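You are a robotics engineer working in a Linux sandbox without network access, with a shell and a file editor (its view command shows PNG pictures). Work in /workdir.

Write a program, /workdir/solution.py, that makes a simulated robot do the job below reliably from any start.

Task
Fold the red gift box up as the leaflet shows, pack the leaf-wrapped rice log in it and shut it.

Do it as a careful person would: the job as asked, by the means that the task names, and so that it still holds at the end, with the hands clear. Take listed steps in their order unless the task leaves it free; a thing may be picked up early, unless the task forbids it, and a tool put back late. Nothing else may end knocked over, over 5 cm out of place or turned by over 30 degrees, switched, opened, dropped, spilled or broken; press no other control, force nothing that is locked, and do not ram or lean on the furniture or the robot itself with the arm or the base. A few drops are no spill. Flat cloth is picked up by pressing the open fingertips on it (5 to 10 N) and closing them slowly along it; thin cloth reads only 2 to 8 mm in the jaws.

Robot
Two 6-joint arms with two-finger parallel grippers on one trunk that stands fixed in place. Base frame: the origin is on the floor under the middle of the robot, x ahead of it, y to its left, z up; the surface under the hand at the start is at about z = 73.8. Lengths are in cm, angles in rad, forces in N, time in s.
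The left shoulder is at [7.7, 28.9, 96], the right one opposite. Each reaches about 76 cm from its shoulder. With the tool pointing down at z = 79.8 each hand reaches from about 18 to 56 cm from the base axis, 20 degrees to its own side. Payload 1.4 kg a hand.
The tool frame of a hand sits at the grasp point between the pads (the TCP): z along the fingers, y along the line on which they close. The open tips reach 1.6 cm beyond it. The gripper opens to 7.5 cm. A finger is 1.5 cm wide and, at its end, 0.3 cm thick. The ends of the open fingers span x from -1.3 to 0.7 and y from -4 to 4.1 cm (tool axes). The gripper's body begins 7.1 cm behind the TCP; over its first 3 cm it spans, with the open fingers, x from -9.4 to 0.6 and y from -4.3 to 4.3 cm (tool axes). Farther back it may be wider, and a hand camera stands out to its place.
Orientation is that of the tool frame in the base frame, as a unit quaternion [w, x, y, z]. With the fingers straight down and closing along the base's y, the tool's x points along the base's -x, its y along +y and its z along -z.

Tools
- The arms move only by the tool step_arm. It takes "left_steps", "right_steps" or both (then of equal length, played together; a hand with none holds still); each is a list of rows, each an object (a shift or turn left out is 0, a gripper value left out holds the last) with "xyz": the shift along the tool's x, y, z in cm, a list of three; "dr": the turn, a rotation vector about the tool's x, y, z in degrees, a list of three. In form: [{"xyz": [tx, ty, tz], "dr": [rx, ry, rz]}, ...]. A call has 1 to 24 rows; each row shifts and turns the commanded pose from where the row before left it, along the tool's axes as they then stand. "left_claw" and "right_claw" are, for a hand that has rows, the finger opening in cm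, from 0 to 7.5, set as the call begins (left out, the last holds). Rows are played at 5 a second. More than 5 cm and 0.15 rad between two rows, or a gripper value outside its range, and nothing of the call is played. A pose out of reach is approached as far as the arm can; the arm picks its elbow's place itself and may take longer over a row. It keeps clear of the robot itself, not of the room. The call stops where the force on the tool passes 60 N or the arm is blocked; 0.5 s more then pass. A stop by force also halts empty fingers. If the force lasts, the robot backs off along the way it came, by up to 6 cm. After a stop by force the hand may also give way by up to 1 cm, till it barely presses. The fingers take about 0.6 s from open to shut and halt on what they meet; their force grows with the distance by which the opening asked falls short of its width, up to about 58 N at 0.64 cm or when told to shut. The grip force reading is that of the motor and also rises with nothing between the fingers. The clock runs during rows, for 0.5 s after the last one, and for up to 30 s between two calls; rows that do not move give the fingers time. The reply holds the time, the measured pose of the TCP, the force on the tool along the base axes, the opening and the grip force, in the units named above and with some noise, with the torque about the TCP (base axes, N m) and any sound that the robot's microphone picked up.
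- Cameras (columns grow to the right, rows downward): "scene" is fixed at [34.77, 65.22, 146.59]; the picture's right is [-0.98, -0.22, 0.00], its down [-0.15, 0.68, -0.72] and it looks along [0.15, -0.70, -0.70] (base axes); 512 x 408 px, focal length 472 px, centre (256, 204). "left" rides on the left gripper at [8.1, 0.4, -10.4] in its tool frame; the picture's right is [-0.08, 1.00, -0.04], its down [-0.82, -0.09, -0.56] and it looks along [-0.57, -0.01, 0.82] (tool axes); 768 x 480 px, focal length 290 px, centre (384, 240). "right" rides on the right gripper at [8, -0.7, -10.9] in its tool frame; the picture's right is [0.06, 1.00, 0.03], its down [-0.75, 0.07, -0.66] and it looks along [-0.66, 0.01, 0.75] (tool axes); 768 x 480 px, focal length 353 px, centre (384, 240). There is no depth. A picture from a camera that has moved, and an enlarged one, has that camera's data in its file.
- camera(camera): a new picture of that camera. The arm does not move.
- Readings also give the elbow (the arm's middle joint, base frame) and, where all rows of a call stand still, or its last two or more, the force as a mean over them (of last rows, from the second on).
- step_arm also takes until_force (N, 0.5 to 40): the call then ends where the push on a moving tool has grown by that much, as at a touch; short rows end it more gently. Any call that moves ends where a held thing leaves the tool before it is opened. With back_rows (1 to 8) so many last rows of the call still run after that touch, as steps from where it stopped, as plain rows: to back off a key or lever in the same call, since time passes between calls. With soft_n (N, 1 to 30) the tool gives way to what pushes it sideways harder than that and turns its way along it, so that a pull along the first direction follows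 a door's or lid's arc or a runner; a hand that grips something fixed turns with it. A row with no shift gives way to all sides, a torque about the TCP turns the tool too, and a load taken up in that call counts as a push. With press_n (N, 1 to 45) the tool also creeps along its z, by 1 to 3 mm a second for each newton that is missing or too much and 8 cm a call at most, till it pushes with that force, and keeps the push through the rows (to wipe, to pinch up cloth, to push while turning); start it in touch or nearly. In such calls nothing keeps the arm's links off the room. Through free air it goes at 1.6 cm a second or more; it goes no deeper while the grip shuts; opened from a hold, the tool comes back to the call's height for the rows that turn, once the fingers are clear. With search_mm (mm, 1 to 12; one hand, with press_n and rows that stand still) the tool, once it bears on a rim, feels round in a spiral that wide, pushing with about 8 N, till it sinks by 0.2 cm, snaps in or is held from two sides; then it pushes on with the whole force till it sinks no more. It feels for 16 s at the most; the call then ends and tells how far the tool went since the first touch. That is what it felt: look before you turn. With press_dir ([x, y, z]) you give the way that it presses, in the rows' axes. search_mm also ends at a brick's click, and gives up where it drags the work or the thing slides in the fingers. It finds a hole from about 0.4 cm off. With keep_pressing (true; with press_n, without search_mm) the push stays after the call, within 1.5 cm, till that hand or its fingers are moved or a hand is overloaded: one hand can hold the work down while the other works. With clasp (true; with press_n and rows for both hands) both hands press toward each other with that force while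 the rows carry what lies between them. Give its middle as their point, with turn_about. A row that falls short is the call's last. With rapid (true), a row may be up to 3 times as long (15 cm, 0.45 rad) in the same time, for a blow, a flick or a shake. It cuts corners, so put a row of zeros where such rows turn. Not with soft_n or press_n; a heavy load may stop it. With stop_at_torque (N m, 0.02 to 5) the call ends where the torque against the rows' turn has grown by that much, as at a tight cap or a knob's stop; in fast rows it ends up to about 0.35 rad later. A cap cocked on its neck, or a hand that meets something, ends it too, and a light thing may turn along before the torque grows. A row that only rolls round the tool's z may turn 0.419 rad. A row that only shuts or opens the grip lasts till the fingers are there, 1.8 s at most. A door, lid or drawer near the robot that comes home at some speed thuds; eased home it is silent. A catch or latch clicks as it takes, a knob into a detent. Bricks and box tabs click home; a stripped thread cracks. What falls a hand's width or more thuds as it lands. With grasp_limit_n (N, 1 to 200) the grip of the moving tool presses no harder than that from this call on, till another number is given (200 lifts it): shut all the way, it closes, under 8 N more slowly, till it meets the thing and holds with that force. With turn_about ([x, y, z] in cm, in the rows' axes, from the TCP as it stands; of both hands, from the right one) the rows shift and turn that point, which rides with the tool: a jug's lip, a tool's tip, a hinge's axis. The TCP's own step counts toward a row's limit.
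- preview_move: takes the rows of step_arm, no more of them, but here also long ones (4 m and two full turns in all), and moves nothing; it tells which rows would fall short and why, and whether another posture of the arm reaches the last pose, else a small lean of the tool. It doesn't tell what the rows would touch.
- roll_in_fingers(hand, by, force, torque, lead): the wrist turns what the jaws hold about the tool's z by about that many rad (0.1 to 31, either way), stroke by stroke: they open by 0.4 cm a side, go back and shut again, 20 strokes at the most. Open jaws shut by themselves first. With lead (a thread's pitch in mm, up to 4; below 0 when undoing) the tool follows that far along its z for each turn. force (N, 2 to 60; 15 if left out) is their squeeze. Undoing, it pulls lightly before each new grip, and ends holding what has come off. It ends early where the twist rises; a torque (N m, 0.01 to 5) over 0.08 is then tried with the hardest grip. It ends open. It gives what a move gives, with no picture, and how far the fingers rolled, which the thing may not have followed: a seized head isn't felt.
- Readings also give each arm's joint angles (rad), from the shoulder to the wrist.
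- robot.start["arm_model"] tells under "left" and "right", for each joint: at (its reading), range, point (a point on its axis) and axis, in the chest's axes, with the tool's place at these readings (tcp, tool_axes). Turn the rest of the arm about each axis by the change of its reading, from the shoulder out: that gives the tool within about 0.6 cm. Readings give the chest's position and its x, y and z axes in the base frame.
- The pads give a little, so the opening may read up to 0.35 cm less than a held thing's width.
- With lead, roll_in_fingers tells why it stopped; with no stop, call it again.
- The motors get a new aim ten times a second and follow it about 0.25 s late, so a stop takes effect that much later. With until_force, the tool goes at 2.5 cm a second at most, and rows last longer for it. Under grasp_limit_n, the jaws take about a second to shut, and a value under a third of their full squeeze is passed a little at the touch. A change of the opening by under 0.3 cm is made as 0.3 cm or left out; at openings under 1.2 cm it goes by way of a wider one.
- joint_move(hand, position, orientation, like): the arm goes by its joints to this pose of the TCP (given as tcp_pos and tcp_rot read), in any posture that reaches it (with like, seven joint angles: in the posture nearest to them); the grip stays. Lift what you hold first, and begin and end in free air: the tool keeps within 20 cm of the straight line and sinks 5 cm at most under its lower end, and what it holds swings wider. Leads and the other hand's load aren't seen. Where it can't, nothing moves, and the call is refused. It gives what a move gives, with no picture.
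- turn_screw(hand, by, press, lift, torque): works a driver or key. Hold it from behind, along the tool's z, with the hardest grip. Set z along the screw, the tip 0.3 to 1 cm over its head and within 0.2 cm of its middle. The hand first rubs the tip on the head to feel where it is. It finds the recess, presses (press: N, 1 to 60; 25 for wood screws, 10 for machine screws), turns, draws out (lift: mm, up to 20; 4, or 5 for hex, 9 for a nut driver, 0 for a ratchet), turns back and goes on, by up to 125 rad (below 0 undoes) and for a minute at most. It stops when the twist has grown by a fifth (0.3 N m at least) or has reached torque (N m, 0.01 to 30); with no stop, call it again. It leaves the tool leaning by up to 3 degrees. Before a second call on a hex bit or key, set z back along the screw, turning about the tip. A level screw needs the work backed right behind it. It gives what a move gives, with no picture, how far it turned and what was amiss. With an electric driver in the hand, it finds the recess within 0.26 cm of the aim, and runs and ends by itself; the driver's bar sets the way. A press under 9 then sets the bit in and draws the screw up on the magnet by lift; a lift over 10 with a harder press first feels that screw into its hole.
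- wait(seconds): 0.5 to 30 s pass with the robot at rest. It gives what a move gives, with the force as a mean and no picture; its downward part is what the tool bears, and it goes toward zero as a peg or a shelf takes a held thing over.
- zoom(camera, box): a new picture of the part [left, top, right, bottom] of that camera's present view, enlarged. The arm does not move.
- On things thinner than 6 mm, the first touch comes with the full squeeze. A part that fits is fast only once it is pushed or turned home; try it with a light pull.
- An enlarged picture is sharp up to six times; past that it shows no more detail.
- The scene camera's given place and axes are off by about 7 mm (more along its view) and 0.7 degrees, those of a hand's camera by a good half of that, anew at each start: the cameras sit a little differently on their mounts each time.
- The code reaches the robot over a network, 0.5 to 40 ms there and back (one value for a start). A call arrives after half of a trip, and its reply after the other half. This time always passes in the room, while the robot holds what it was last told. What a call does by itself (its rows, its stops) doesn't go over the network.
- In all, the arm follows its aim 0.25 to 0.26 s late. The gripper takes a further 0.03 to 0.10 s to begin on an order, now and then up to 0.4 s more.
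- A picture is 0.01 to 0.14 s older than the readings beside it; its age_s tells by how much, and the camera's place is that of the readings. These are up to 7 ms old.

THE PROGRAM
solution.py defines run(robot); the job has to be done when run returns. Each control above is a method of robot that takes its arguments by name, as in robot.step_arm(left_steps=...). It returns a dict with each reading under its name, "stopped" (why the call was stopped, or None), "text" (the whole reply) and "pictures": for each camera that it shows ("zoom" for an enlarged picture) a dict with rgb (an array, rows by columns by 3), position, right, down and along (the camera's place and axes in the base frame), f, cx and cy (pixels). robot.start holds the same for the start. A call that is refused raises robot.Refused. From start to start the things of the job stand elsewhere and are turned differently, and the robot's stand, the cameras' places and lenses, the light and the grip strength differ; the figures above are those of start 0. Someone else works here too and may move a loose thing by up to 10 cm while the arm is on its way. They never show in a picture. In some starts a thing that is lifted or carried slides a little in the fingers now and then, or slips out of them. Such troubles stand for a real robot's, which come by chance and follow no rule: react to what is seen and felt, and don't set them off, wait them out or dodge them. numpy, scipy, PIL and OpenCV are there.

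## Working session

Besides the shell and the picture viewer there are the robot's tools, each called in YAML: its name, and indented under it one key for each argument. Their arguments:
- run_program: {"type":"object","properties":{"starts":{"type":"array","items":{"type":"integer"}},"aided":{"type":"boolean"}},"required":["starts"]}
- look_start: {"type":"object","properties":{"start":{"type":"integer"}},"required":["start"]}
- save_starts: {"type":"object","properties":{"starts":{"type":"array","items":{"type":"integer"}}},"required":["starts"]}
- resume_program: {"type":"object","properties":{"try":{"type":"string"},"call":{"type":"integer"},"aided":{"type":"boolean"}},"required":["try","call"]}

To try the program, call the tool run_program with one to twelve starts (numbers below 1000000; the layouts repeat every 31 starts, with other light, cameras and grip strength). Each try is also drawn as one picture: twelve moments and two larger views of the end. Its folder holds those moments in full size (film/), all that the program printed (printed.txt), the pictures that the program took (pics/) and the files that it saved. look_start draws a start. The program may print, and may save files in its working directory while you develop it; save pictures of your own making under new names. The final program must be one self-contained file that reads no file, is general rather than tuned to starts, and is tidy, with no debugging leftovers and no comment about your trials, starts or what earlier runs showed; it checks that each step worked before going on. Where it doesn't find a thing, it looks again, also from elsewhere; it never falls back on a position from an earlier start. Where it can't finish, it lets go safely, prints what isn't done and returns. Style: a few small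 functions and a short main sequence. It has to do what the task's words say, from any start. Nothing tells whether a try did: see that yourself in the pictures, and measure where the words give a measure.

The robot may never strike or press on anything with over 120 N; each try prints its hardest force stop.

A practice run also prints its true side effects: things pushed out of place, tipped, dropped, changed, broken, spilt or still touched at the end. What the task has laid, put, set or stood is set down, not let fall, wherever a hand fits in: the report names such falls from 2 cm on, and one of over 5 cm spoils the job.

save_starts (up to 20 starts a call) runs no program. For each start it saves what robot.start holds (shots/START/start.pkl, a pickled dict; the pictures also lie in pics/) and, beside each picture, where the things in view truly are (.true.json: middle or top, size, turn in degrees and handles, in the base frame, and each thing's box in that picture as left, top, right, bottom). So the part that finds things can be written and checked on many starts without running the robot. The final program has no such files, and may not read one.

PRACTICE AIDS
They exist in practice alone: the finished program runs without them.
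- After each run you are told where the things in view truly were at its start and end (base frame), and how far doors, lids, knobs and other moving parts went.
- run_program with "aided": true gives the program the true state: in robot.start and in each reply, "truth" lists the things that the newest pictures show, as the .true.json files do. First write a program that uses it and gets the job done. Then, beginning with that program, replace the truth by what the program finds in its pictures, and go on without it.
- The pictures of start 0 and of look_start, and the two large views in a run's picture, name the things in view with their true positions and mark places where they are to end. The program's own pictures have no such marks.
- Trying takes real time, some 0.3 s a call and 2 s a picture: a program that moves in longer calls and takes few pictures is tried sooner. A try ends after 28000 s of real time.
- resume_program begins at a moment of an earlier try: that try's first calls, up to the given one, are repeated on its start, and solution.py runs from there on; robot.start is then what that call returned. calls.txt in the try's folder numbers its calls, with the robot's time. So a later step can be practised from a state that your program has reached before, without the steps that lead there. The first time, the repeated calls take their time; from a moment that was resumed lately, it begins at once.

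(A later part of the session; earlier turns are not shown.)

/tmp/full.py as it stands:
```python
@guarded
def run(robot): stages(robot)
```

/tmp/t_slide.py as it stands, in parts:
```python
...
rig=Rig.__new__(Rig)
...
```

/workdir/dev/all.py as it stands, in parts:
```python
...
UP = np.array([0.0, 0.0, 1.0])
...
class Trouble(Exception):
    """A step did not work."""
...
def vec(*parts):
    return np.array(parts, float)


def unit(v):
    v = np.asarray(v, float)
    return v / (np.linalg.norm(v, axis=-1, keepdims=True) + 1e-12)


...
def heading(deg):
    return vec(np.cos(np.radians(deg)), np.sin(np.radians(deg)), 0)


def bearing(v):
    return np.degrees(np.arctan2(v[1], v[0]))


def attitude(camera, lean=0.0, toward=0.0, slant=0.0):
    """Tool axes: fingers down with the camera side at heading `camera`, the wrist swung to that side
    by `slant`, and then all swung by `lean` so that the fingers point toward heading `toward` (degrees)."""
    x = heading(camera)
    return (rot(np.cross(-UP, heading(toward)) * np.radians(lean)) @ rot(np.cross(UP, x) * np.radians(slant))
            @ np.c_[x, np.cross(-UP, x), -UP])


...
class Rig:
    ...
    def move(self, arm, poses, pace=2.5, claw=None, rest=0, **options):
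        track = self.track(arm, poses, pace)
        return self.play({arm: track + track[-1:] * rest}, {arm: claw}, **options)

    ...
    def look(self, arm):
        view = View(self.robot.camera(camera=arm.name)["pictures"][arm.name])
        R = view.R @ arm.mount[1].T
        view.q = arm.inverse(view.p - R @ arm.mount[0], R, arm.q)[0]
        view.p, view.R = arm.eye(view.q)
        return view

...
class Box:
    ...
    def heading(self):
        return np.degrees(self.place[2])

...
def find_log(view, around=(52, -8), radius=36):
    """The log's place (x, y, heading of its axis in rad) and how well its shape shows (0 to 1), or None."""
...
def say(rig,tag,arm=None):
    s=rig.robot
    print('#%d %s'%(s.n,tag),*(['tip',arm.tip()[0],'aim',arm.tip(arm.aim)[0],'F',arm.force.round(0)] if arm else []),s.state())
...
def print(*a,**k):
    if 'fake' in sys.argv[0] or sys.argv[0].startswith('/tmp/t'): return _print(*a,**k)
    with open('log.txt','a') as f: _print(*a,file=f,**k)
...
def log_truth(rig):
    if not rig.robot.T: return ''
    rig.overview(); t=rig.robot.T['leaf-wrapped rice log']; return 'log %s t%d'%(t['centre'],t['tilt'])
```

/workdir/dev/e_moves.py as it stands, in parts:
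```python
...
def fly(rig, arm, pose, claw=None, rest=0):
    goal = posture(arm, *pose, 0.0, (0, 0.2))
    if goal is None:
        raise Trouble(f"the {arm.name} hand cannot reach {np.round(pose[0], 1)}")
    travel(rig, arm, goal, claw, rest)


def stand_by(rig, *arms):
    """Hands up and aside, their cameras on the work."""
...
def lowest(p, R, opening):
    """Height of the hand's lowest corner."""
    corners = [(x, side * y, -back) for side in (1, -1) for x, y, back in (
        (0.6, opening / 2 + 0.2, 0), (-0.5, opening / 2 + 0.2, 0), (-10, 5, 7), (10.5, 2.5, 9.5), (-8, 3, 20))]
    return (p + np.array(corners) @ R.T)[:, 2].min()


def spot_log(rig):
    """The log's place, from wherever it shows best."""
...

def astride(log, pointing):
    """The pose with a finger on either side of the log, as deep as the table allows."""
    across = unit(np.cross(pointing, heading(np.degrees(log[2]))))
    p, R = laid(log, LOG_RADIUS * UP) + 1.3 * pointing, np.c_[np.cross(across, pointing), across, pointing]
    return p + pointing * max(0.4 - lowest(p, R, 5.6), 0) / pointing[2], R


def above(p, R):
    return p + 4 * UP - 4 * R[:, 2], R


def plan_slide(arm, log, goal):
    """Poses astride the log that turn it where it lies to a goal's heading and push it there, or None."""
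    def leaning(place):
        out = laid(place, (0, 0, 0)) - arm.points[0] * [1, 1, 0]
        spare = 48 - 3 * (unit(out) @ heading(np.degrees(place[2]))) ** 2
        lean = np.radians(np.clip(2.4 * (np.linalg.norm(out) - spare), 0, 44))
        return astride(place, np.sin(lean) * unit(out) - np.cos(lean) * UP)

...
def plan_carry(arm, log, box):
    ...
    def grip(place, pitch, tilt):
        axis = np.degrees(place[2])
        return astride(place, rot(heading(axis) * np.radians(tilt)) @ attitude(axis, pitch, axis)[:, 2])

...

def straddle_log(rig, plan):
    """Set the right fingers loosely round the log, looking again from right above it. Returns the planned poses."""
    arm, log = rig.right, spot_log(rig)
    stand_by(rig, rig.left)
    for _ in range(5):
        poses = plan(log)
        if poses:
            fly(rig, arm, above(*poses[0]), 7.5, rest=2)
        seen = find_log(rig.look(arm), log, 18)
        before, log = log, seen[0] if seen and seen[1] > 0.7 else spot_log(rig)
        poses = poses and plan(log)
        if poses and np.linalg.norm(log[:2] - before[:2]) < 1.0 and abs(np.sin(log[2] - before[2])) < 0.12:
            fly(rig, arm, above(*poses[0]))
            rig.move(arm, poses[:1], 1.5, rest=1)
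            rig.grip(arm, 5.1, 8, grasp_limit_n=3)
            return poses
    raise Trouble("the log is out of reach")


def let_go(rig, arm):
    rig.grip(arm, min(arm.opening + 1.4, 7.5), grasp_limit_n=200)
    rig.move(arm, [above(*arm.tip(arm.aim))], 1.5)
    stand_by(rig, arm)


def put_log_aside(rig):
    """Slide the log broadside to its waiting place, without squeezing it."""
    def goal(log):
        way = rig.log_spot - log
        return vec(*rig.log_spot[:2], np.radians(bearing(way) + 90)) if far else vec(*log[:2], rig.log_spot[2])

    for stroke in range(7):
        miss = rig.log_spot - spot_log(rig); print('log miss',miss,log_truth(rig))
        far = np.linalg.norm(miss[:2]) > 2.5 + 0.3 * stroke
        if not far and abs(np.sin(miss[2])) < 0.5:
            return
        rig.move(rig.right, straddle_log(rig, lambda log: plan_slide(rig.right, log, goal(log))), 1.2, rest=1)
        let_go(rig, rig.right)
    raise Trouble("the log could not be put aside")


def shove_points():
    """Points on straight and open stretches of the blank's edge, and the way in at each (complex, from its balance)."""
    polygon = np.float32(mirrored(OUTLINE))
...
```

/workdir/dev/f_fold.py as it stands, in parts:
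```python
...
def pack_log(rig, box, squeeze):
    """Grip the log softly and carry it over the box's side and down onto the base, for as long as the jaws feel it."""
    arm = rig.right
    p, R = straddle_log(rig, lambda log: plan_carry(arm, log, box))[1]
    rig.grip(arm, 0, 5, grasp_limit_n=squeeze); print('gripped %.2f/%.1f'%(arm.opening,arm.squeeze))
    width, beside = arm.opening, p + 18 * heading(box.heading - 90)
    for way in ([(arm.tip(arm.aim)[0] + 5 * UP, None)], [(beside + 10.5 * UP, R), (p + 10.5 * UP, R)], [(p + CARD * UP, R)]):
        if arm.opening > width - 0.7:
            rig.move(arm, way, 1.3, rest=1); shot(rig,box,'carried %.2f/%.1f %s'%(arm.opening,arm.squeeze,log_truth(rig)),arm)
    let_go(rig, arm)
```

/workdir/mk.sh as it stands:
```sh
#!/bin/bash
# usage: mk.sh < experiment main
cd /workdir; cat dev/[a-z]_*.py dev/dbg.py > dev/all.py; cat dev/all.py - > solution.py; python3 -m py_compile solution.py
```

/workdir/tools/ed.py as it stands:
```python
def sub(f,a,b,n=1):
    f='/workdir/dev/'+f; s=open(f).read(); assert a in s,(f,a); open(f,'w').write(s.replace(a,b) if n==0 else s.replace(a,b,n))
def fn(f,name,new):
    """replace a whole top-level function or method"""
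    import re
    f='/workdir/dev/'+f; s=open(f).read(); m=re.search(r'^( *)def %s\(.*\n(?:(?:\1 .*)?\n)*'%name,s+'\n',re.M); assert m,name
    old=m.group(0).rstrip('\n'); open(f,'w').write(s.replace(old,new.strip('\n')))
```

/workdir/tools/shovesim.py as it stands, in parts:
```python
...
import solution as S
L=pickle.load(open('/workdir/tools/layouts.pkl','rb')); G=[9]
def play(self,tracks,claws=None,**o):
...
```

View /tmp/m.png

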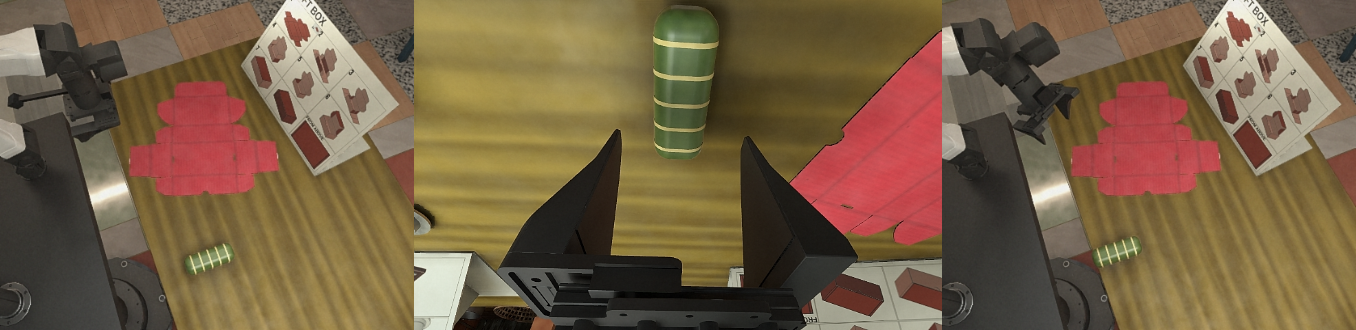

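```bash
cd /workdir && cat > /tmp/edit.py <<'EOF'
import sys,re; sys.path.insert(0,'/workdir/tools')
from ed import *
fn('e_moves.py','straddle_log','''
def straddle_log(rig, plan):
    """Set the right fingers loosely round the log, checking above it and beside it that it stays. Returns the planned poses."""
    arm, log, stays = rig.right, spot_log(rig), False
    stand_by(rig, rig.left)
    for _ in range(8):
        poses, down = plan(log), stays
        if not poses:
            break
        fly(rig, arm, above(*poses[0]), 7.5, rest=2)
        if down:
            rig.move(arm, poses[:1], 1.5, rest=1)
        seen, shown = find_log(rig.look(arm), log, 18) or (log, 0); print('   log',down,seen-log,round(shown,2))
        stays = shown > 0.5 and np.linalg.norm(seen[:2] - log[:2]) < 1.5 and abs(np.sin(seen[2] - log[2])) < 0.2
        if down and stays:
            rig.grip(arm, 5.1, 8, grasp_limit_n=3)
            return poses
        rig.move(arm, [above(*poses[0])], 1.5)
        log = seen if shown > 0.5 else spot_log(rig)
    raise Trouble("the log is out of reach")
''')
fn('e_moves.py','put_log_aside','''
def put_log_aside(rig):
    """Slide the log broadside to its waiting place without squeezing it; only from far off is it gripped and drawn."""
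    arm, spot = rig.right, rig.log_spot
    for stroke in range(7):
        log = spot_log(rig); print('log miss',spot-log,log_truth(rig))
        there = np.linalg.norm((spot - log)[:2]) < 2.5 + 0.3 * stroke
        if there and abs(np.sin(spot[2] - log[2])) < 0.5:
            return
        draw = not there and (np.linalg.norm(log[:2] - arm.points[0, :2]) > 65.5 or stroke > 2)
        goal = vec(*log[:2], spot[2]) if there else vec(*spot[:2], log[2] if draw else np.radians(bearing(spot - log) + 90))
        poses = straddle_log(rig, lambda log: plan_slide(arm, log, goal))
        if draw:
            rig.grip(arm, 0, 5, grasp_limit_n=4.5)
        rig.move(arm, poses, 1.2, rest=1); say(rig,'slid %d %.1f'%(draw,arm.opening),arm)
        let_go(rig, arm)
    raise Trouble("the log could not be put aside")
''')
sub('e_moves.py','def astride(log, pointing):','def astride(log, pointing, floor):')
sub('e_moves.py','as deep as the table allows.','as deep as a floor for the hand allows.')
sub('e_moves.py','max(0.4 - lowest(p, R, 5.6), 0)','max(floor - lowest(p, R, 5.1), 0)')
sub('e_moves.py','np.sin(lean) * unit(out) - np.cos(lean) * UP)','np.sin(lean) * unit(out) - np.cos(lean) * UP, -0.3)')
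sub('e_moves.py','attitude(axis, pitch, axis)[:, 2])','attitude(axis, pitch, axis)[:, 2], 0.5)')
sub('f_fold.py','if arm.opening > width - 0.7:','if arm.opening > 3.4:')
sub('f_fold.py','width, beside = arm.opening, p + 18 * heading(box.heading - 90)','beside = p + 18 * heading(box.heading - 90)')
sub('f_fold.py','rig.grip(arm, 0, 5, grasp_limit_n=squeeze)','rig.grip(arm, 0, 8, grasp_limit_n=squeeze)')
EOF
python3 /tmp/edit.py; ./mk.sh < /tmp/full.py; python3 /tmp/t_slide.py | head -31 | grep -v "ok.*ok" ; python3 /tmp/t_slide.py | grep -c Trouble
python3 tools/sweep.py "[(43,3,0)]" 1 2>&1 | tail -8
```

```text
0
(43, 3, 0) {} {'lock_side': (1.6, 1.6)}
```

```bash
cd /workdir && cat dev/f_fold.py dev/g_lid.py
```

```text
# ------------------------------------------------------------------ folding

def hold_down(rig, arm, p, R, opening=0):
    fly(rig, arm, (p + 9 * UP, R), opening)
    rig.move(arm, [(p + UP, R), (p, R), arm.pressing(p, R, -11 * UP)], 1.5)


def by_finger(point, R, opening, way):
    """The hand's pose that puts at `point` the fingertip which lies toward `way`."""
    return point - R[:, 1] * np.sign(R[:, 1] @ way) * opening / 2, R


def pry(rig, arm, box, name, along, camera, bend, hold=0, most=58):
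    """Bend a flap up from a panel that lies flat: one fingertip presses behind the crease,
    the other squeezes the flap, and the hand tips over."""
    _, crease, way, corners = PANELS[name]
    outward, angle = np.degrees(np.arctan2(way[1], way[0])), box.slope(name)
    crease, due = (laid(place, crease + along * np.cross(UP, way)) for place in (box.place, rig.goal))
    out, across = heading(box.heading + outward), heading(box.heading + outward + 90)
    span = ((corners - PANELS[name][1]) @ way).max() * np.cos(np.radians(angle))
    flat = angle < 9
    opening, press = 7.5 if angle > 60 else min(span + 1.8, 7.5), 22 if flat else 10

    def axes(lean):
        return box.hand(camera, lean, outward, 6)

    def tipped(lean, press, share=0.0, slide=0.0):
        at = pivot + slide * across
        return arm.pressing(*by_finger(at, axes(lean), arm.opening, -out), -press * UP, at + share * arm.opening * out)

    def tell(): print('|%.2f %.2f t%.1f'%(arm.opening,((arm.tip()[0]-crease)@out-arm.opening/2*abs(arm.tip()[1][:,1]@out)),np.degrees(np.arcsin(arm.tip()[1][:,2]@out))),'F%.0f g%.0f'%(arm.force[2],rig.reply[arm.name+'_grip_force']),end=' ')
    p = crease + (0 if angle > 60 else span + 0.5 - opening / 2) * out + CARD * UP
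    fly(rig, arm, (p + 7.5 * UP, axes(4)), opening)
    landing = arm.pressing(p, axes(-1.5), -press * UP, p - opening / 4 * out) if flat else arm.pressing(p, axes(-1.5), -5 * UP)
    rig.move(arm, [(p + 0.5 * UP, axes(-1.5)), landing], 1.0)
    rig.grip(arm, 0, grasp_limit_n=7 if flat else 4)
    pivot = (arm.tip()[0] - out * arm.opening / 2) * [1, 1, 0] + CARD * UP
    print('   pry',name,round(angle),round(bend),end=' '); tell()
    if arm.opening < 1:
        rig.grip(arm, 0, grasp_limit_n=15)
        way = [tipped(lean, 1.5) for lean in np.linspace(-5, min(bend - 90, 61), 10)]
        back = way[::-1]
    else:
        top = np.clip(bend - angle - 6, 15, most)
        way = [tipped(-1.5, press, share) for share in np.linspace(0.25, 0, 14) if flat]
        way += [tipped(lean, np.interp(lean, [10, 40], [press, 10])) for lean in np.r_[-1.5:6:0.35 if flat else 2, 8:top:3.5, top]]
        astray = np.clip((due - crease) @ across, -2.5, 2.5)
        back = [tipped(top, 8, 0, astray)] + [tipped(lean, 3, 0, astray) for lean in np.r_[top:top / 2:-6]]
    rig.move(arm, way, rest=5 * hold); tell()
    rig.move(arm, back); tell()
    rig.grip(arm, min(arm.opening + 2, 7.5), grasp_limit_n=200)
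    rig.move(arm, [(arm.tip()[0] + 7.5 * UP, None)]); print()


def lay_wall_over(rig, box, bend):
    """Hold the base with the left hand and press the front wall down toward it with the right."""
    arm, R = rig.right, box.hand(90, 48, 0, 14)

    def on_wall(angle, off=0.25):
        u, z, _ = 4.0 * heading(angle) + off * heading(angle - 90)
        return box.at(-5.09 - u, 1.5, z + CARD / 2), R

    hold_down(rig, rig.left, box.at(2.8, 2.5), box.hand(90, 22, 180, 10))
    fly(rig, arm, on_wall(box.angles["front"], 2), 0)
    way = [on_wall(angle) for angle in np.linspace(box.angles["front"], bend, 8)]
    rig.move(arm, way + [arm.pressing(*way[-1], -3 * UP)], 1.0, rest=20); own(rig,arm,'over %d'%bend,rig.left)
    rig.move(arm, way[::-1] + [on_wall(85, 3)], 1.5)
    lift_off(rig, rig.left)


def lift_off(rig, arm, far=8.0):
    p, R = arm.tip()
    rig.move(arm, [(p, R), (p + far * UP, R)], 1.5)


def on_lid(box, wall, slope, far, radius=5.71):
    """The left hand's pose `far` up a lid of some slope, when the back wall stands at an angle."""
    u, z, _ = radius * heading(wall) + far * heading(slope)
    return box.at(5.09 + u, 2.5, z + CARD / 2), box.hand(90, 90 - slope, 180, 26 if radius < 6 else 14)


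def lift_lid(rig, box):
    """Pinch the tuck flap and draw it up, taut, so that the lid stays off the table."""
    arm, edge = rig.left, 15.67 + 5.22 * np.cos(np.radians(box.angles["tuck"]))
    before, under = (by_finger(*on_lid(box, 0.3, 33, 0, radius), 6, -UP) for radius in (edge + 4, edge - 1.7))
    fly(rig, arm, (before[0] + 5 * UP, before[1]), 6)
    rig.move(arm, [before, under], 1.2, rest=1)
    rig.move(arm, [on_lid(box, 0, 33, 3.5, 15.67)], 0.5, claw=0, grasp_limit_n=20)
    way = [on_lid(box, angle, 33 + 0.7 * angle, 3.5, 15.67 + angle / 130) for angle in range(10, 81, 10)]
    rig.move(arm, way, 1.5, rest=15); own(rig,arm,'up',rig.right)
    rig.move(arm, way[:2:-1], 1.5)
    draw_back(rig, arm, 4.5, 5)


def bend_back_wall(rig, box, bend, hold):
    """Clamp the lid, press the back wall on its crease with it and swing it in past upright."""
    arm, along, push = rig.left, heading(box.heading), 3.0
    wall, slope = box.angles["back"], box.angles["back"] + box.angles["lid"]
    fly(rig, arm, on_lid(box, wall, slope + box.angles["tuck"] / 3.5, 18), 7.5)
    rig.move(arm, [on_lid(box, wall, slope + box.angles["tuck"] / 3.5, 13)], 1.5)
    rig.move(arm, [on_lid(box, wall, slope, 12), on_lid(box, wall, slope, 8.2)], 1.2, claw=4.5, rest=1)
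    rig.grip(arm, 0, grasp_limit_n=25)
    p, R = on_lid(box, wall, slope, 0)
    down = (p - on_lid(box, wall, slope, 1)[0]) @ R
    far = (p - arm.tip()[0]) @ R @ down
    for angle in [*range(int(wall) + 15, 90, 15), 96, 106, 112, 113, 124, 136, bend, bend]:
        radial, tangent = (along * u + UP * z for u, z, _ in (heading(angle), heading(angle + 90)))
        p, R = on_lid(box, angle, np.interp(angle, [wall, 96, 113, 150], [slope, 72, 77, 114]), far)
        press = np.interp(angle, [80, 100, 113, 130, 148], [0, 5, 10, 7, 3])
        rig.move(arm, [arm.pressing(p, R, push * tangent - press * radial, p + far * R @ down)], 1.0)
        if angle == 113:
            shot(rig,box,'leaving',rig.right,(8,0))
            rig.move(rig.right, [(box.at(0.5, 2.5, 2), None), (box.at(-1, 2.5, 7), None)], 1.5)
            rig.holder = None
            stand_by(rig, rig.right)
        hinge = arm.tip()[0] + far * arm.tip()[1] @ down - box.at(5.09, 0, CARD / 2)
        if angle == 112 and hinge @ along > 1.2:
            raise Trouble("the back wall does not follow the lid")
        if angle > 120:
            slid = hinge @ along + np.sqrt(max(5.65 ** 2 - hinge[2] ** 2, 1))
            box, hinge = box.changed(slid * along), hinge - slid * along
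        push = np.clip(push - 1.2 * hinge @ tangent, 0, 7)
        if angle>95: shot(rig,box,'%d push %.1f far %.2f a %.0f %s'%(angle,push,far,np.degrees(np.arctan2(hinge[2],hinge@along)),box.place),None,(8,0))
    rig.grip(arm, None, 5 * hold + 1)
    rig.move(arm, [on_lid(box, *pose, far + 0.3) for pose in np.linspace((bend, 110), (88, 86), 7)], 1.2)
    rig.grip(arm, 4.5, grasp_limit_n=200)
    rig.move(arm, [on_lid(box, 88, 86, 11), on_lid(box, 88, 88, 16.5)])


def turn_box(rig, box, goal):
    """Take the box by its front wall, with the grip that gets farthest, and slide it toward a place. Returns the place reached."""
    places = np.linspace(box.place, goal, 15)

    def reachable(arm, camera):
        way = [(at.at(-5.2, 4 * arm.side, 3), at.hand(camera * arm.side, slant=12)) for at in map(Box, places)]
        q = posture(arm, way[0][0] + 6 * UP, way[0][1], 0.0, (0, 0.2))
        for count, pose in enumerate(way):
            q = None if q is None else arm.reach(*pose, q)
            if q is None:
                return arm, way[:count]
        return arm, way

    arm, way = max((reachable(arm, camera) for camera in (90, -90) for arm in rig.arms), key=lambda found: len(found[1]))
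    if len(way) < 2:
        raise Trouble("the box is out of reach")
    fly(rig, arm, (way[0][0] + 6 * UP, way[0][1]), 4)
    rig.move(arm, way[:1], 1.5, rest=1)
    rig.grip(arm, 0, grasp_limit_n=25)
    rig.move(arm, way, 1.0, rest=2)
    rig.grip(arm, 3, grasp_limit_n=200)
    lift_off(rig, arm, 6)
    return places[len(way) - 1]


def fold_ear(rig, arm, box, wall, bend, hold):
    """Sweep an ear in with the shut fingertips, low down, while the other hand holds the box."""
    side, end = arm.side, -1 if wall == "front" else 1

    def pose(angle, aside=0.0):
        out, inward, _ = 3.3 * heading(angle) + 0.5 * heading(angle - 90)
        u, z, _ = 1.4 * heading(box.angles[wall]) + max(inward, 0) * heading(box.angles[wall] + 90)
        yaw, lean = (np.interp(angle, [30, 120, 160], part) for part in (
            ([25, 8, 2], [55, 55, 48]) if wall == "front" else ([0, 28, 50], [55, 53, 48])))
        return (box.at(end * (5.09 + u - min(inward, 0)), side * (8.85 + out + aside), z + 0.7 * aside),
                box.hand(180 + side * yaw, lean, side * (yaw - 90)))

    first = box.angles[f"{arm.name} {wall} ear"] - 25
    fly(rig, arm, pose(first, 5), 0)
    way = [pose(angle) for angle in np.linspace(first, bend, 10)]
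    rig.move(arm, way + [arm.pressing(*way[-1], 1.2 * end * heading(box.heading))], 1.0, rest=5 * hold); own(rig,arm,'ear %s'%(way[-1][0]-arm.tip()[0]))
    rig.move(arm, [pose(115), pose(90), pose(80, 7)], 1.5)


def hold_ear(rig, arm, box, wall):
    """Pinch an ear and tip it down onto the base, which stands its wall upright."""
    end, upright = (-1, 0) if wall == "front" else (1, max(24, 100 - box.angles[wall]))
    last = min(93, 134 - upright)

    def pose(angle):
        u, z, _ = 2.6 * heading(angle) + 2.8 * heading(angle + 90)
        return box.at(end * (5.09 + u), 8.9 * arm.side, z), box.hand(180, slant=upright + end * (angle - 90))

    p, R = pose(box.angles[wall])
    fly(rig, arm, (p + 6 * UP, R), 5)
    rig.move(arm, [(p, R)], 1.5, rest=1)
    rig.grip(arm, 0, grasp_limit_n=15)
    rig.holder = arm
    rig.move(arm, [pose(last), arm.pressing(*pose(last), -4 * UP)], 0.7); own(rig,arm,'pressed')
    (p, R), axis, crease = arm.tip(), heading(box.heading + 90 * end), box.at(5.09 * end, 8.9 * arm.side, CARD / 2)
    for turn in np.radians(np.arange(0, 12, 1.5)):
        back = rot(axis * turn)
        rig.move(arm, [arm.pressing(crease + back @ (p - crease), back @ R, -4 * UP, crease)])
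        if rotvec(arm.tip()[1] @ R.T) @ axis > np.radians(3):
            break
    own(rig,arm,'eased')


def at_side(arm, box, v, z, lean=57, opening=0):
    """The hand's pose that puts its inner fingertip at a point of the plane in which its side of the box rolls up."""
    R = box.hand(180, lean, -90 * arm.side, 32 if opening else np.interp(z, [1, 7], [14, 32]))
    return by_finger(box.at(1.3, arm.side * v, z), R, opening, heading(box.heading - 90 * arm.side))


def scoop_side(rig, arm, box):
    """Get under a side's lifted edge and swing it up toward the ears."""
    edge = 15.27 + 5.53 * np.cos(np.radians(box.slope(arm.name + " inner")))
    fly(rig, arm, at_side(arm, box, edge + 1.2, 5), 0)
    way = [(edge + 1.2, 0.1), (edge - 1.8, 0), (edge - 2, 2.5), (18, 5), (16.3, 7.2), (14.4, 8.5), (12.4, 9.3), (10, 9.4), (7.8, 9.3)]
    rig.move(arm, [at_side(arm, box, *step) for step in way], 1.0, rest=10); own(rig,arm,'up',rig.holder)
    rig.move(arm, [at_side(arm, box, 17, 10)], 1.5)


def turn_side_in(rig, arm, box):
    """Back the outer wall with one fingertip, swing the inner wall down over the ears with the other, and squeeze."""
    fly(rig, arm, at_side(arm, box, 21, 7.5, 55, 5.6), 5.6)
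    for step in [(19, 5.8, 55, 5.6), (13.7, 5.8, 55, 5.6), (11.4, 7.1, 55, 5.6), (8.7, 7.4, 55, 5.6), (7.5, 6.6, 52, 5.6),
                 (5.3, 7.0, 39, 5.6), (4.2, 5.8, 14, 5.2), (4.6, 4.2, 4, 4.7), (5.5, 2.5, 2, 3.8), (6.4, 1.6, 0, 2.9), (7.5, 2, 0, 1.8)]:
        p, R = at_side(arm, box, *step)
        rig.move(arm, [(p, R)], 1.0, claw=step[3], grasp_limit_n=200); own(rig,arm,'%.1f %.1f'%(step[0],arm.tip()[0][2]-p[2]),rig.holder)
        if arm.tip()[0][2] > p[2] + 1.7:
            raise Trouble("an inner wall does not fold over")
    rig.move(arm, [at_side(arm, box, 8.55, 2.2, 0, 0.6)], 0.4, claw=0, grasp_limit_n=37, rest=5); own(rig,arm,'shut %.2f'%arm.opening,rig.holder)
    if arm.opening < 0.4:
        raise Trouble("an inner wall is not between the jaws")


def lock_side(rig, arm, box):
    """Rock the squeezing jaws inward: the inner fingertip drags the inner wall down until its tab enters the base."""
    def rocked(lean, press, lever):
        p, R = at_side(arm, box, 8.55, 2, -lean, 0.6 + 3.9 * np.sin(np.radians(lean)))
        return arm.pressing(p, R, -press * UP, box.at(1.3, (8.8 - lever) * arm.side, 2))

    for lean, press, lever in ((0, 12, 0), (4, 18, 6), (8, 24, 6.3), (12, 28, 5.7), (16, 30, 5.3), (20, 32, 5)):
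        rig.move(arm, [rocked(lean, press, lever)], 0.7, rest=3); click="click" in rig.reply["text"]; own(rig,arm,'lean %d is %.0f gap %.2f g%.0f z%.1f'%(lean,np.degrees(np.arcsin(arm.tip()[1][2,1])),arm.opening,rig.reply[arm.name+'_grip_force'],arm.tip()[0][2]),rig.arms[arm is rig.left])
        if click:
            break
    rig.move(arm, [rocked(lean, 6, 3)], 2.0, claw=0, grasp_limit_n=4); own(rig,arm,'eased %.2f'%arm.opening,rig.arms[arm is rig.left])
    rig.move(arm, [arm.tip()], claw=arm.opening + 1, grasp_limit_n=200, rest=1)
    rig.move(arm, [at_side(arm, box, 4.8, 2.8, 3, 7.5)], 0.4, claw=7.5)
    lift_off(rig, arm)


def press_rim(rig, arm, box):
    """Press a side wall's top home; the fingertips stand staggered, so that one is sure to be on it."""
    p, R = box.at(-1.5, 8.65 * arm.side, 5.9), box.hand(75 * arm.side, slant=-5)
    fly(rig, arm, (p + 4 * UP, R), 2.6)
    way = [arm.pressing(p, R, -press * (UP + 0.15 * heading(box.heading + 90 * arm.side))) for press in (0, 8, 16, 24)]
    rig.move(arm, way, 1.0, rest=10); own(rig,arm,'rim %s'%(arm.tip()[0]-p),rig.arms[arm is rig.left])
    rig.move(arm, way[::-1] + [(p + 4 * UP, R)], 2.0)


def hold_side(rig, arm, box):
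    """Pinch a finished side wall and press the box on the table with it."""
    p, R = box.at(-1.2, 8.83 * arm.side, 2.5), box.hand(180, slant=36)
    fly(rig, arm, (p + 6 * UP, R), 4)
    rig.move(arm, [(p, R)], 1.5, rest=1)
    rig.grip(arm, 0, grasp_limit_n=15)
    rig.holder = arm
    rig.move(arm, [arm.pressing(p, R, -4 * UP)])


def pack_log(rig, box, squeeze):
    """Grip the log softly and carry it over the box's side and down onto the base, for as long as the jaws feel it."""
    arm = rig.right
    p, R = straddle_log(rig, lambda log: plan_carry(arm, log, box))[1]
    rig.grip(arm, 0, 8, grasp_limit_n=squeeze); print('gripped %.2f/%.1f'%(arm.opening,arm.squeeze))
    beside = p + 18 * heading(box.heading - 90)
    for way in ([(arm.tip(arm.aim)[0] + 5 * UP, None)], [(beside + 10.5 * UP, R), (p + 10.5 * UP, R)], [(p + CARD * UP, R)]):
        if arm.opening > 3.4:
            rig.move(arm, way, 1.3, rest=1); shot(rig,box,'carried %.2f/%.1f %s'%(arm.opening,arm.squeeze,log_truth(rig)),arm)
    let_go(rig, arm)

# ------------------------------------------------------------------ the lid

def at_wing(arm, box, v, ahead, opening):
    """The hand's pose beside the upright lid, with its front fingertip `ahead` of the lid's plane."""
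    return by_finger(box.at(5.1 - ahead, arm.side * v, 10.7), box.hand(90 * arm.side, slant=64), opening, -heading(box.heading))


def work_wing(rig, arm, box, steps):
    for step in steps:
        rig.move(arm, [at_wing(arm, box, *step)], 1.0, claw=step[2], grasp_limit_n=200)


def hold_wing(rig, arm, box):
    """Gather the lid upright by a flat wing and pinch that."""
    ahead = 3.75 + 6 * np.tan(np.radians(box.angles["lid"]))
    fly(rig, arm, at_wing(arm, box, 16, ahead, 7.5), 7.5)
    work_wing(rig, arm, box, [(7.5, ahead, 7.5), (7.5, 2, 4), (7.5, 0, 0)])


def hold_tuck(rig, arm, box):
    """Pinch the tuck flap and stand the lid upright with it."""
    def pose(lid, far):
        u, z, _ = 9.96 * heading(90 + lid) + far * heading(90 + lid + box.angles["tuck"])
        return box.at(5.1 + u, 2 * arm.side, 5.8 + z), box.hand(90 * arm.side, lid + box.angles["tuck"])

    fly(rig, arm, pose(box.angles["lid"], 8), 4)
    rig.move(arm, [pose(box.angles["lid"], 1.5)], 1.5)
    rig.grip(arm, 0, grasp_limit_n=30)
    rig.move(arm, [pose(0, 1.5)])


def draw_back(rig, arm, opening, far):
    rig.grip(arm, opening, grasp_limit_n=200)
    p, R = arm.tip()
    rig.move(arm, [(p - far * R[:, 2], R)], 1.5)


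def fold_wing(rig, arm, box, gap):
    """Sweep a wing round from behind with the jaws open and squeeze it toward the lid."""
    holder = rig.arms[arm is rig.left]
    hold_tuck(rig, holder, box)
    fly(rig, arm, at_wing(arm, box, 16, -1.5, 5.2), 5.2)
    for step in [(12, -1.5, 5.2), (11.6, 1.5, 5.2), (10.4, 3, 5.2), (8.3, 3.6, 5.2), (5.9, 3.1, 4.4), (5.9, 1.8, 2.3), (5.9, gap - 0.1, gap)]:
        work_wing(rig, arm, box, [step])
    rig.grip(arm, None, 20); own(rig,arm,'wing %.2f'%arm.opening,holder)
    work_wing(rig, arm, box, [(6, 2.8, 4), (16, 2.8, 4)])
    draw_back(rig, holder, 4, 6.5)


def on_tuck(box, v, lid, tuck, lean, far, off=0.0):
    """The left hand's pose with its shut fingertips on the outside of the tuck flap, for given bends of lid and flap."""
    u, z, _ = 9.96 * heading(90 + lid) + far * heading(90 + lid + tuck) + (0.2 + off) * heading(lid + tuck)
    return box.at(5.15 + u, v, 5.8 + z), box.hand(90, lean, 0, 25)


def fold_tuck(rig, box, bend):
    arm, first = rig.left, box.angles["tuck"]
    way = [on_tuck(box, 2.5, 0, tuck, np.interp(tuck, [75, 120], [3, 35]), 4.5) for tuck in np.linspace(first, bend, 9)]
    fly(rig, arm, on_tuck(box, 2.5, 0, first, 5, 4.5, 2.5), 0)
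    rig.move(arm, way, 1.0); own(rig,arm,'tuck',rig.right)
    rig.grip(arm, None, 10)
    rig.move(arm, way[:3:-1] + [(way[4][0] + 5 * UP, None)], 1.5)


def behind_box(box, gap):
    """The right hand's pose with the edge of its shut fingers along the back wall."""
    return box.at(5.75 + gap, -3.3 - 2 * gap, 3.2 + gap / 2), box.hand(180, 64, 90)


def shut_lid(rig, box, bend):
    """Straddle the tuck flap's crease: one fingertip keeps the flap bent in while the other lowers the lid."""
    arm, back = rig.left, heading(box.heading)

    def lid_point(lid, far):
        u, z, _ = far * heading(90 + lid) + 0.1 * heading(lid)
        return box.at(5.1 + u, -3, 5.8 + z)

    def straddle(lid, tuck, off=0.0):
        p, R = on_tuck(box, -3, lid, tuck, max(lid + tuck / 2 - 90, 3, 14 - 0.4 * lid), 3.3, off)
        normal = np.cross(heading(box.heading + 90), lid_point(lid, 1) - lid_point(lid, 0))
        opening = np.clip(abs((lid_point(lid, 0) - p) @ normal / (R[:, 1] @ normal)), 2.7, 4.5)
        return by_finger(p, R, opening, -back), opening

    first, lead = (box.angles["lid"], box.angles["tuck"]), np.zeros(3)
    steps = [straddle(*step) for step in (*np.linspace(first, (np.clip(first[0] + 6, 32, 50), bend - 10), 5), (54, bend), (68, bend))]
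    steps += [(by_finger(lid_point(lid, 6.7), box.hand(90, lean, 0, 25), opening, back), opening)
              for lid, lean, opening in ((71, 25, 3.8), (75, 10, 4.4), (82, -5, 4.9), (90, -12, 4.9))]
    fly(rig, arm, *straddle(*first, 3))
    for (p, R), opening in steps:
        rig.move(arm, [(p + lead, R)], 0.8, claw=opening); own(rig,arm,'%s %.1f'%(p-arm.tip()[0],opening))
        lead = np.clip(lead + 0.6 * (p - arm.tip()[0]), -1.2, 1.2)
    rig.move(arm, [arm.pressing(p, R, -4 * UP)], 0.8, rest=40); shot(rig,box,'pressed',arm,(0,0))
    lift_off(rig, arm)
```

```bash
cd /workdir && python3 - <<'EOF'
import sys; sys.path.insert(0,'/workdir/tools')
from ed import *
sub('f_fold.py','rig.move(arm, way, 1.3, rest=1); shot','rig.move(arm, way, 1.3, rest=2); shot')
EOF
./mk.sh < /tmp/full.py; cat tools/sum.sh
```

```text
#!/bin/bash
# one line per start: steps reached (call), troubles
for d in /workdir/runs/$1*/; do echo "== $(basename $d): $(grep -h SAVED $d/log.txt | awk '{printf "%s %s, ",$2,$4}')"; grep -h "Trouble\|CRASH\|GAVE\|!!" $d/log.txt | grep -v "heard" | cut -c1-150 | head -${2:-4}; done
```

run_program:
  starts: [29,7,16,12,27,20,22,23,24,25]
  aided: true

```text
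start 29: the program ran to its end; ended at 271 s after 225 calls; force stops 0; side effects: none; picture: runs/107_start29/film.png
truly, at the start (base frame, cm): red gift box middle [42.2, -1.0, 73.3], turned 4.0 degrees; leaf-wrapped rice log middle [72.3, -10.6, 75.4], turned -101.0 degrees; red gift box inside top [42.2, -0.6, 73.4], turned 4.0 degrees; red gift box left front ear middle [31.7, -9.4, 73.3], turned to -0.0 degrees (shut 90.0, open 0.0); red gift box front wall middle [42.7, -8.9, 73.3], turned to -0.0 degrees (shut 90.0, open 0.0); red gift box left lid wing middle [30.9, 14.2, 73.3], turned to -0.0 degrees (shut 90.0, open 0.0); red gift box left back ear middle [30.7, 6.1, 73.3], turned to -0.0 degrees (shut 90.0, open 0.0); red gift box lid middle [41.2, 14.8, 73.3], turned to -0.0 degrees (shut 90.0, open 0.0); red gift box back wall middle [41.7, 7.0, 73.3], turned to 0.0 degrees (shut 90.0, open 0.0); red gift box left outer wall middle [30.3, -1.7, 73.3], turned to 0.0 degrees (shut 90.0, open 0.0); red gift box left wall top middle [27.2, -1.9, 73.3], turned to -0.0 degrees (shut 90.0, open 0.0); red gift box tuck flap middle [40.7, 22.3, 73.3], turned to 0.0 degrees (shut 90.0, open 0.0); red gift box right front ear middle [53.7, -8.1, 73.3], turned to -0.0 degrees (shut 90.0, open 0.0); red gift box left inner wall middle [24.2, -2.1, 73.3], turned to -0.0 degrees (shut 90.0, open 0.0); red gift box right lid wing middle [51.6, 15.5, 73.3], turned to -0.0 degrees (shut 90.0, open 0.0); filter chamber middle [46.4, -46.2, 75.8], turned -132.0 degrees
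truly, at the end (base frame, cm): red gift box middle [42.2, -1.0, 73.3], turned 4.0 degrees; leaf-wrapped rice log middle [72.3, -10.6, 75.4], turned -101.0 degrees; red gift box inside top [42.2, -0.6, 73.4], turned 4.0 degrees; red gift box left lid wing middle [30.9, 14.2, 73.3], turned to -0.0 degrees (shut 90.0, open 0.0); red gift box tuck flap middle [40.7, 22.3, 73.3], turned to 0.0 degrees (shut 90.0, open 0.0); red gift box lid middle [41.2, 14.8, 73.3], turned to -0.0 degrees (shut 90.0, open 0.0); red gift box left front ear middle [31.7, -9.4, 73.3], turned to -0.0 degrees (shut 90.0, open 0.0); red gift box left back ear middle [30.7, 6.1, 73.3], turned to -0.0 degrees (shut 90.0, open 0.0); red gift box front wall middle [42.7, -8.9, 73.3], turned to -0.0 degrees (shut 90.0, open 0.0); red gift box back wall middle [41.7, 7.0, 73.3], turned to 0.0 degrees (shut 90.0, open 0.0); glass with sweet milk middle [30.7, -52.2, 77.3], turned -72.0 degrees; red gift box left wall top middle [27.2, -1.9, 73.3], turned to -0.0 degrees (shut 90.0, open 0.0); red gift box left inner wall middle [24.2, -2.1, 73.3], turned to -0.0 degrees (shut 90.0, open 0.0); red gift box left outer wall middle [30.3, -1.7, 73.3], turned to 0.0 degrees (shut 90.0, open 0.0); red gift box right lid wing middle [51.6, 15.5, 73.3], turned to -0.0 degrees (shut 90.0, open 0.0); filter chamber middle [46.4, -46.2, 75.8], turned -132.0 degrees
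truly, parts that move: red gift box left front ear turns from 90 (shut) to 0 (open) degrees: -0 at the start, -0 to -0 on the way, -0 at the end; red gift box front wall turns from 90 (shut) to 0 (open) degrees: -0 at the start, -0 to -0 on the way, -0 at the end; red gift box left lid wing turns from 90 (shut) to 0 (open) degrees: -0 at the start, -0 to -0 on the way, -0 at the end; red gift box left back ear turns from 90 (shut) to 0 (open) degrees: -0 at the start, -0 to -0 on the way, -0 at the end; red gift box lid turns from 90 (shut) to 0 (open) degrees: -0 at the start, -0 to -0 on the way, -0 at the end; red gift box back wall turns from 90 (shut) to 0 (open) degrees: 0 at the start, 0 to 0 on the way, 0 at the end; red gift box left outer wall turns from 90 (shut) to 0 (open) degrees: 0 at the start, 0 to 0 on the way, 0 at the end; red gift box left wall top turns from 90 (shut) to 0 (open) degrees: -0 at the start, -0 to -0 on the way, -0 at the end

start 7: the program ran to its end; ended at 327 s after 288 calls; force stops 0; side effects: none; picture: runs/107_start7/film.png
truly, at the start (base frame, cm): red gift box middle [57.2, 23.4, 75.1], turned 79.0 degrees; leaf-wrapped rice log middle [67.1, -1.6, 77.2], turned 101.0 degrees; red gift box inside top [56.8, 23.4, 75.2], turned 79.0 degrees; glass with sweet milk middle [45.4, -50.0, 79.2], turned -34.0 degrees; red gift box tuck flap middle [34.3, 27.9, 75.1], turned to 0.0 degrees (shut 90.0, open 0.0); red gift box left lid wing middle [39.5, 16.3, 75.1], turned to -0.0 degrees (shut 90.0, open 0.0); red gift box lid middle [41.7, 26.5, 75.1], turned to -0.0 degrees (shut 90.0, open 0.0); red gift box back wall middle [49.4, 24.9, 75.1], turned to -0.0 degrees (shut 90.0, open 0.0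); filter chamber middle [53.3, -37.3, 77.7], turned -35.0 degrees; red gift box left back ear middle [47.4, 14.0, 75.1], turned to -0.0 degrees (shut 90.0, open 0.0); red gift box right lid wing middle [43.6, 36.6, 75.1], turned to -0.0 degrees (shut 90.0, open 0.0); red gift box right back ear middle [51.7, 35.7, 75.1], turned to -0.0 degrees (shut 90.0, open 0.0); red gift box left outer wall middle [54.8, 11.6, 75.1], turned to 0.0 degrees (shut 90.0, open 0.0); red gift box left wall top middle [54.2, 8.6, 75.1], turned to -0.0 degrees (shut 90.0, open 0.0); red gift box left inner wall middle [53.6, 5.7, 75.1], turned to -0.0 degrees (shut 90.0, open 0.0); red gift box right outer wall middle [59.5, 35.1, 75.1], turned to -0.0 degrees (shut 90.0, open 0.0)
truly, at the end (base frame, cm): red gift box middle [57.2, 23.4, 75.1], turned 79.0 degrees; leaf-wrapped rice log middle [67.1, -1.6, 77.2], turned 101.0 degrees; red gift box inside top [56.8, 23.4, 75.2], turned 79.0 degrees; red gift box tuck flap middle [34.3, 27.9, 75.1], turned to 0.0 degrees (shut 90.0, open 0.0); red gift box lid middle [41.7, 26.5, 75.1], turned to -0.0 degrees (shut 90.0, open 0.0); red gift box left lid wing middle [39.5, 16.3, 75.1], turned to -0.0 degrees (shut 90.0, open 0.0); red gift box right lid wing middle [43.6, 36.6, 75.1], turned to -0.0 degrees (shut 90.0, open 0.0); red gift box back wall middle [49.4, 24.9, 75.1], turned to -0.0 degrees (shut 90.0, open 0.0); red gift box left back ear middle [47.4, 14.0, 75.1], turned to -0.0 degrees (shut 90.0, open 0.0); filter chamber middle [53.3, -37.3, 77.7], turned -35.0 degrees; red gift box right back ear middle [51.7, 35.7, 75.1], turned to -0.0 degrees (shut 90.0, open 0.0); glass with sweet milk middle [45.4, -50.0, 79.2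], turned -34.0 degrees; red gift box left outer wall middle [54.8, 11.6, 75.1], turned to 0.0 degrees (shut 90.0, open 0.0); red gift box left wall top middle [54.2, 8.6, 75.1], turned to -0.0 degrees (shut 90.0, open 0.0); red gift box left inner wall middle [53.6, 5.7, 75.1], turned to -0.0 degrees (shut 90.0, open 0.0); red gift box right outer wall middle [59.5, 35.1, 75.1], turned to -0.0 degrees (shut 90.0, open 0.0)
truly, parts that move: red gift box tuck flap turns from 90 (shut) to 0 (open) degrees: 0 at the start, 0 to 0 on the way, 0 at the end; red gift box left lid wing turns from 90 (shut) to 0 (open) degrees: -0 at the start, -0 to -0 on the way, -0 at the end; red gift box lid turns from 90 (shut) to 0 (open) degrees: -0 at the start, -0 to -0 on the way, -0 at the end; red gift box back wall turns from 90 (shut) to 0 (open) degrees: -0 at the start, -0 to -0 on the way, -0 at the end; red gift box left back ear turns from 90 (shut) to 0 (open) degrees: -0 at the start, -0 to -0 on the way, -0 at the end; red gift box right lid wing turns from 90 (shut) to 0 (open) degrees: -0 at the start, -0 to -0 on the way, -0 at the end; red gift box right back ear turns from 90 (shut) to 0 (open) degrees: -0 at the start, -0 to -0 on the way, -0 at the end; red gift box left outer wall turns from 90 (shut) to 0 (open) degrees: 0 at the start, 0 to 0 on the way, 0 at the end

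start 16: the program ran to its end; ended at 1132 s after 681 calls; force stops 0; side effects: none; picture: runs/107_start16/film.png
truly, at the start (base frame, cm): red gift box middle [38.5, 12.0, 73.2], turned 7.0 degrees; leaf-wrapped rice log middle [51.7, -5.2, 75.3], turned 40.0 degrees; red gift box inside top [38.5, 12.4, 73.3], turned 7.0 degrees; glass with sweet milk middle [40.1, -46.5, 77.0], turned -137.0 degrees; filter chamber middle [42.0, -33.1, 75.7], turned -87.0 degrees; red gift box back wall middle [37.6, 20.0, 73.2], turned to -0.0 degrees (shut 90.0, open 0.0); red gift box left back ear middle [26.6, 18.5, 73.2], turned to -0.0 degrees (shut 90.0, open 0.0); red gift box lid middle [36.7, 27.7, 73.2], turned to 0.0 degrees (shut 90.0, open 0.0); red gift box left lid wing middle [26.4, 26.6, 73.2], turned to 0.0 degrees (shut 90.0, open 0.0); filter plate middle [50.2, -37.2, 74.1], turned -73.0 degrees; red gift box left outer wall middle [26.6, 10.7, 73.2], turned to -0.0 degrees (shut 90.0, open 0.0); red gift box left wall top middle [23.6, 10.3, 73.2], turned to -0.0 degrees (shut 90.0, open 0.0); red gift box tuck flap middle [35.8, 35.2, 73.2], turned to 0.0 degrees (shut 90.0, open 0.0); coffee serving tray middle [52.0, -58.2, 74.2], turned -128.0 degrees; red gift box right back ear middle [48.6, 21.1, 73.2], turned to -0.0 degrees (shut 90.0, open 0.0); red gift box right lid wing middle [47.0, 29.0, 73.2], turned to -0.0 degrees (shut 90.0, open 0.0)
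truly, at the end (base frame, cm): red gift box left wall top middle [41.1, 11.7, 78.9], turned to 95.1 degrees (shut 90.0, open 0.0); filter chamber middle [42.0, -33.1, 75.7], turned -87.0 degrees; red gift box left outer wall middle [41.1, 11.9, 76.1], turned to 89.6 degrees (shut 90.0, open 0.0); red gift box left lid wing middle [41.1, 10.9, 76.6], turned to 95.0 degrees (shut 90.0, open 0.0); red gift box left inner wall middle [41.1, 11.4, 76.1], turned to 84.2 degrees (shut 90.0, open 0.0); red gift box right wall top middle [40.9, -6.0, 78.9], turned to 94.5 degrees (shut 90.0, open 0.0); red gift box right outer wall middle [40.9, -6.3, 76.1], turned to 89.6 degrees (shut 90.0, open 0.0); red gift box right lid wing middle [40.9, -5.3, 76.6], turned to 94.2 degrees (shut 90.0, open 0.0); red gift box right inner wall middle [40.9, -5.8, 76.1], turned to 84.8 degrees (shut 90.0, open 0.0); red gift box lid middle [41.0, 2.8, 78.7], turned to 91.1 degrees (shut 90.0, open 0.0); red gift box front wall middle [35.9, 2.9, 76.0], turned to 89.2 degrees (shut 90.0, open 0.0); glass with sweet milk middle [40.1, -46.5, 77.0], turned -137.0 degrees; red gift box tuck flap middle [36.1, 2.9, 75.9], turned to 88.4 degrees (shut 90.0, open 0.0); filter plate middle [50.2, -37.2, 74.1], turned -73.0 degrees; red gift box back wall middle [46.1, 2.8, 76.1], turned to 91.3 degrees (shut 90.0, open 0.0)
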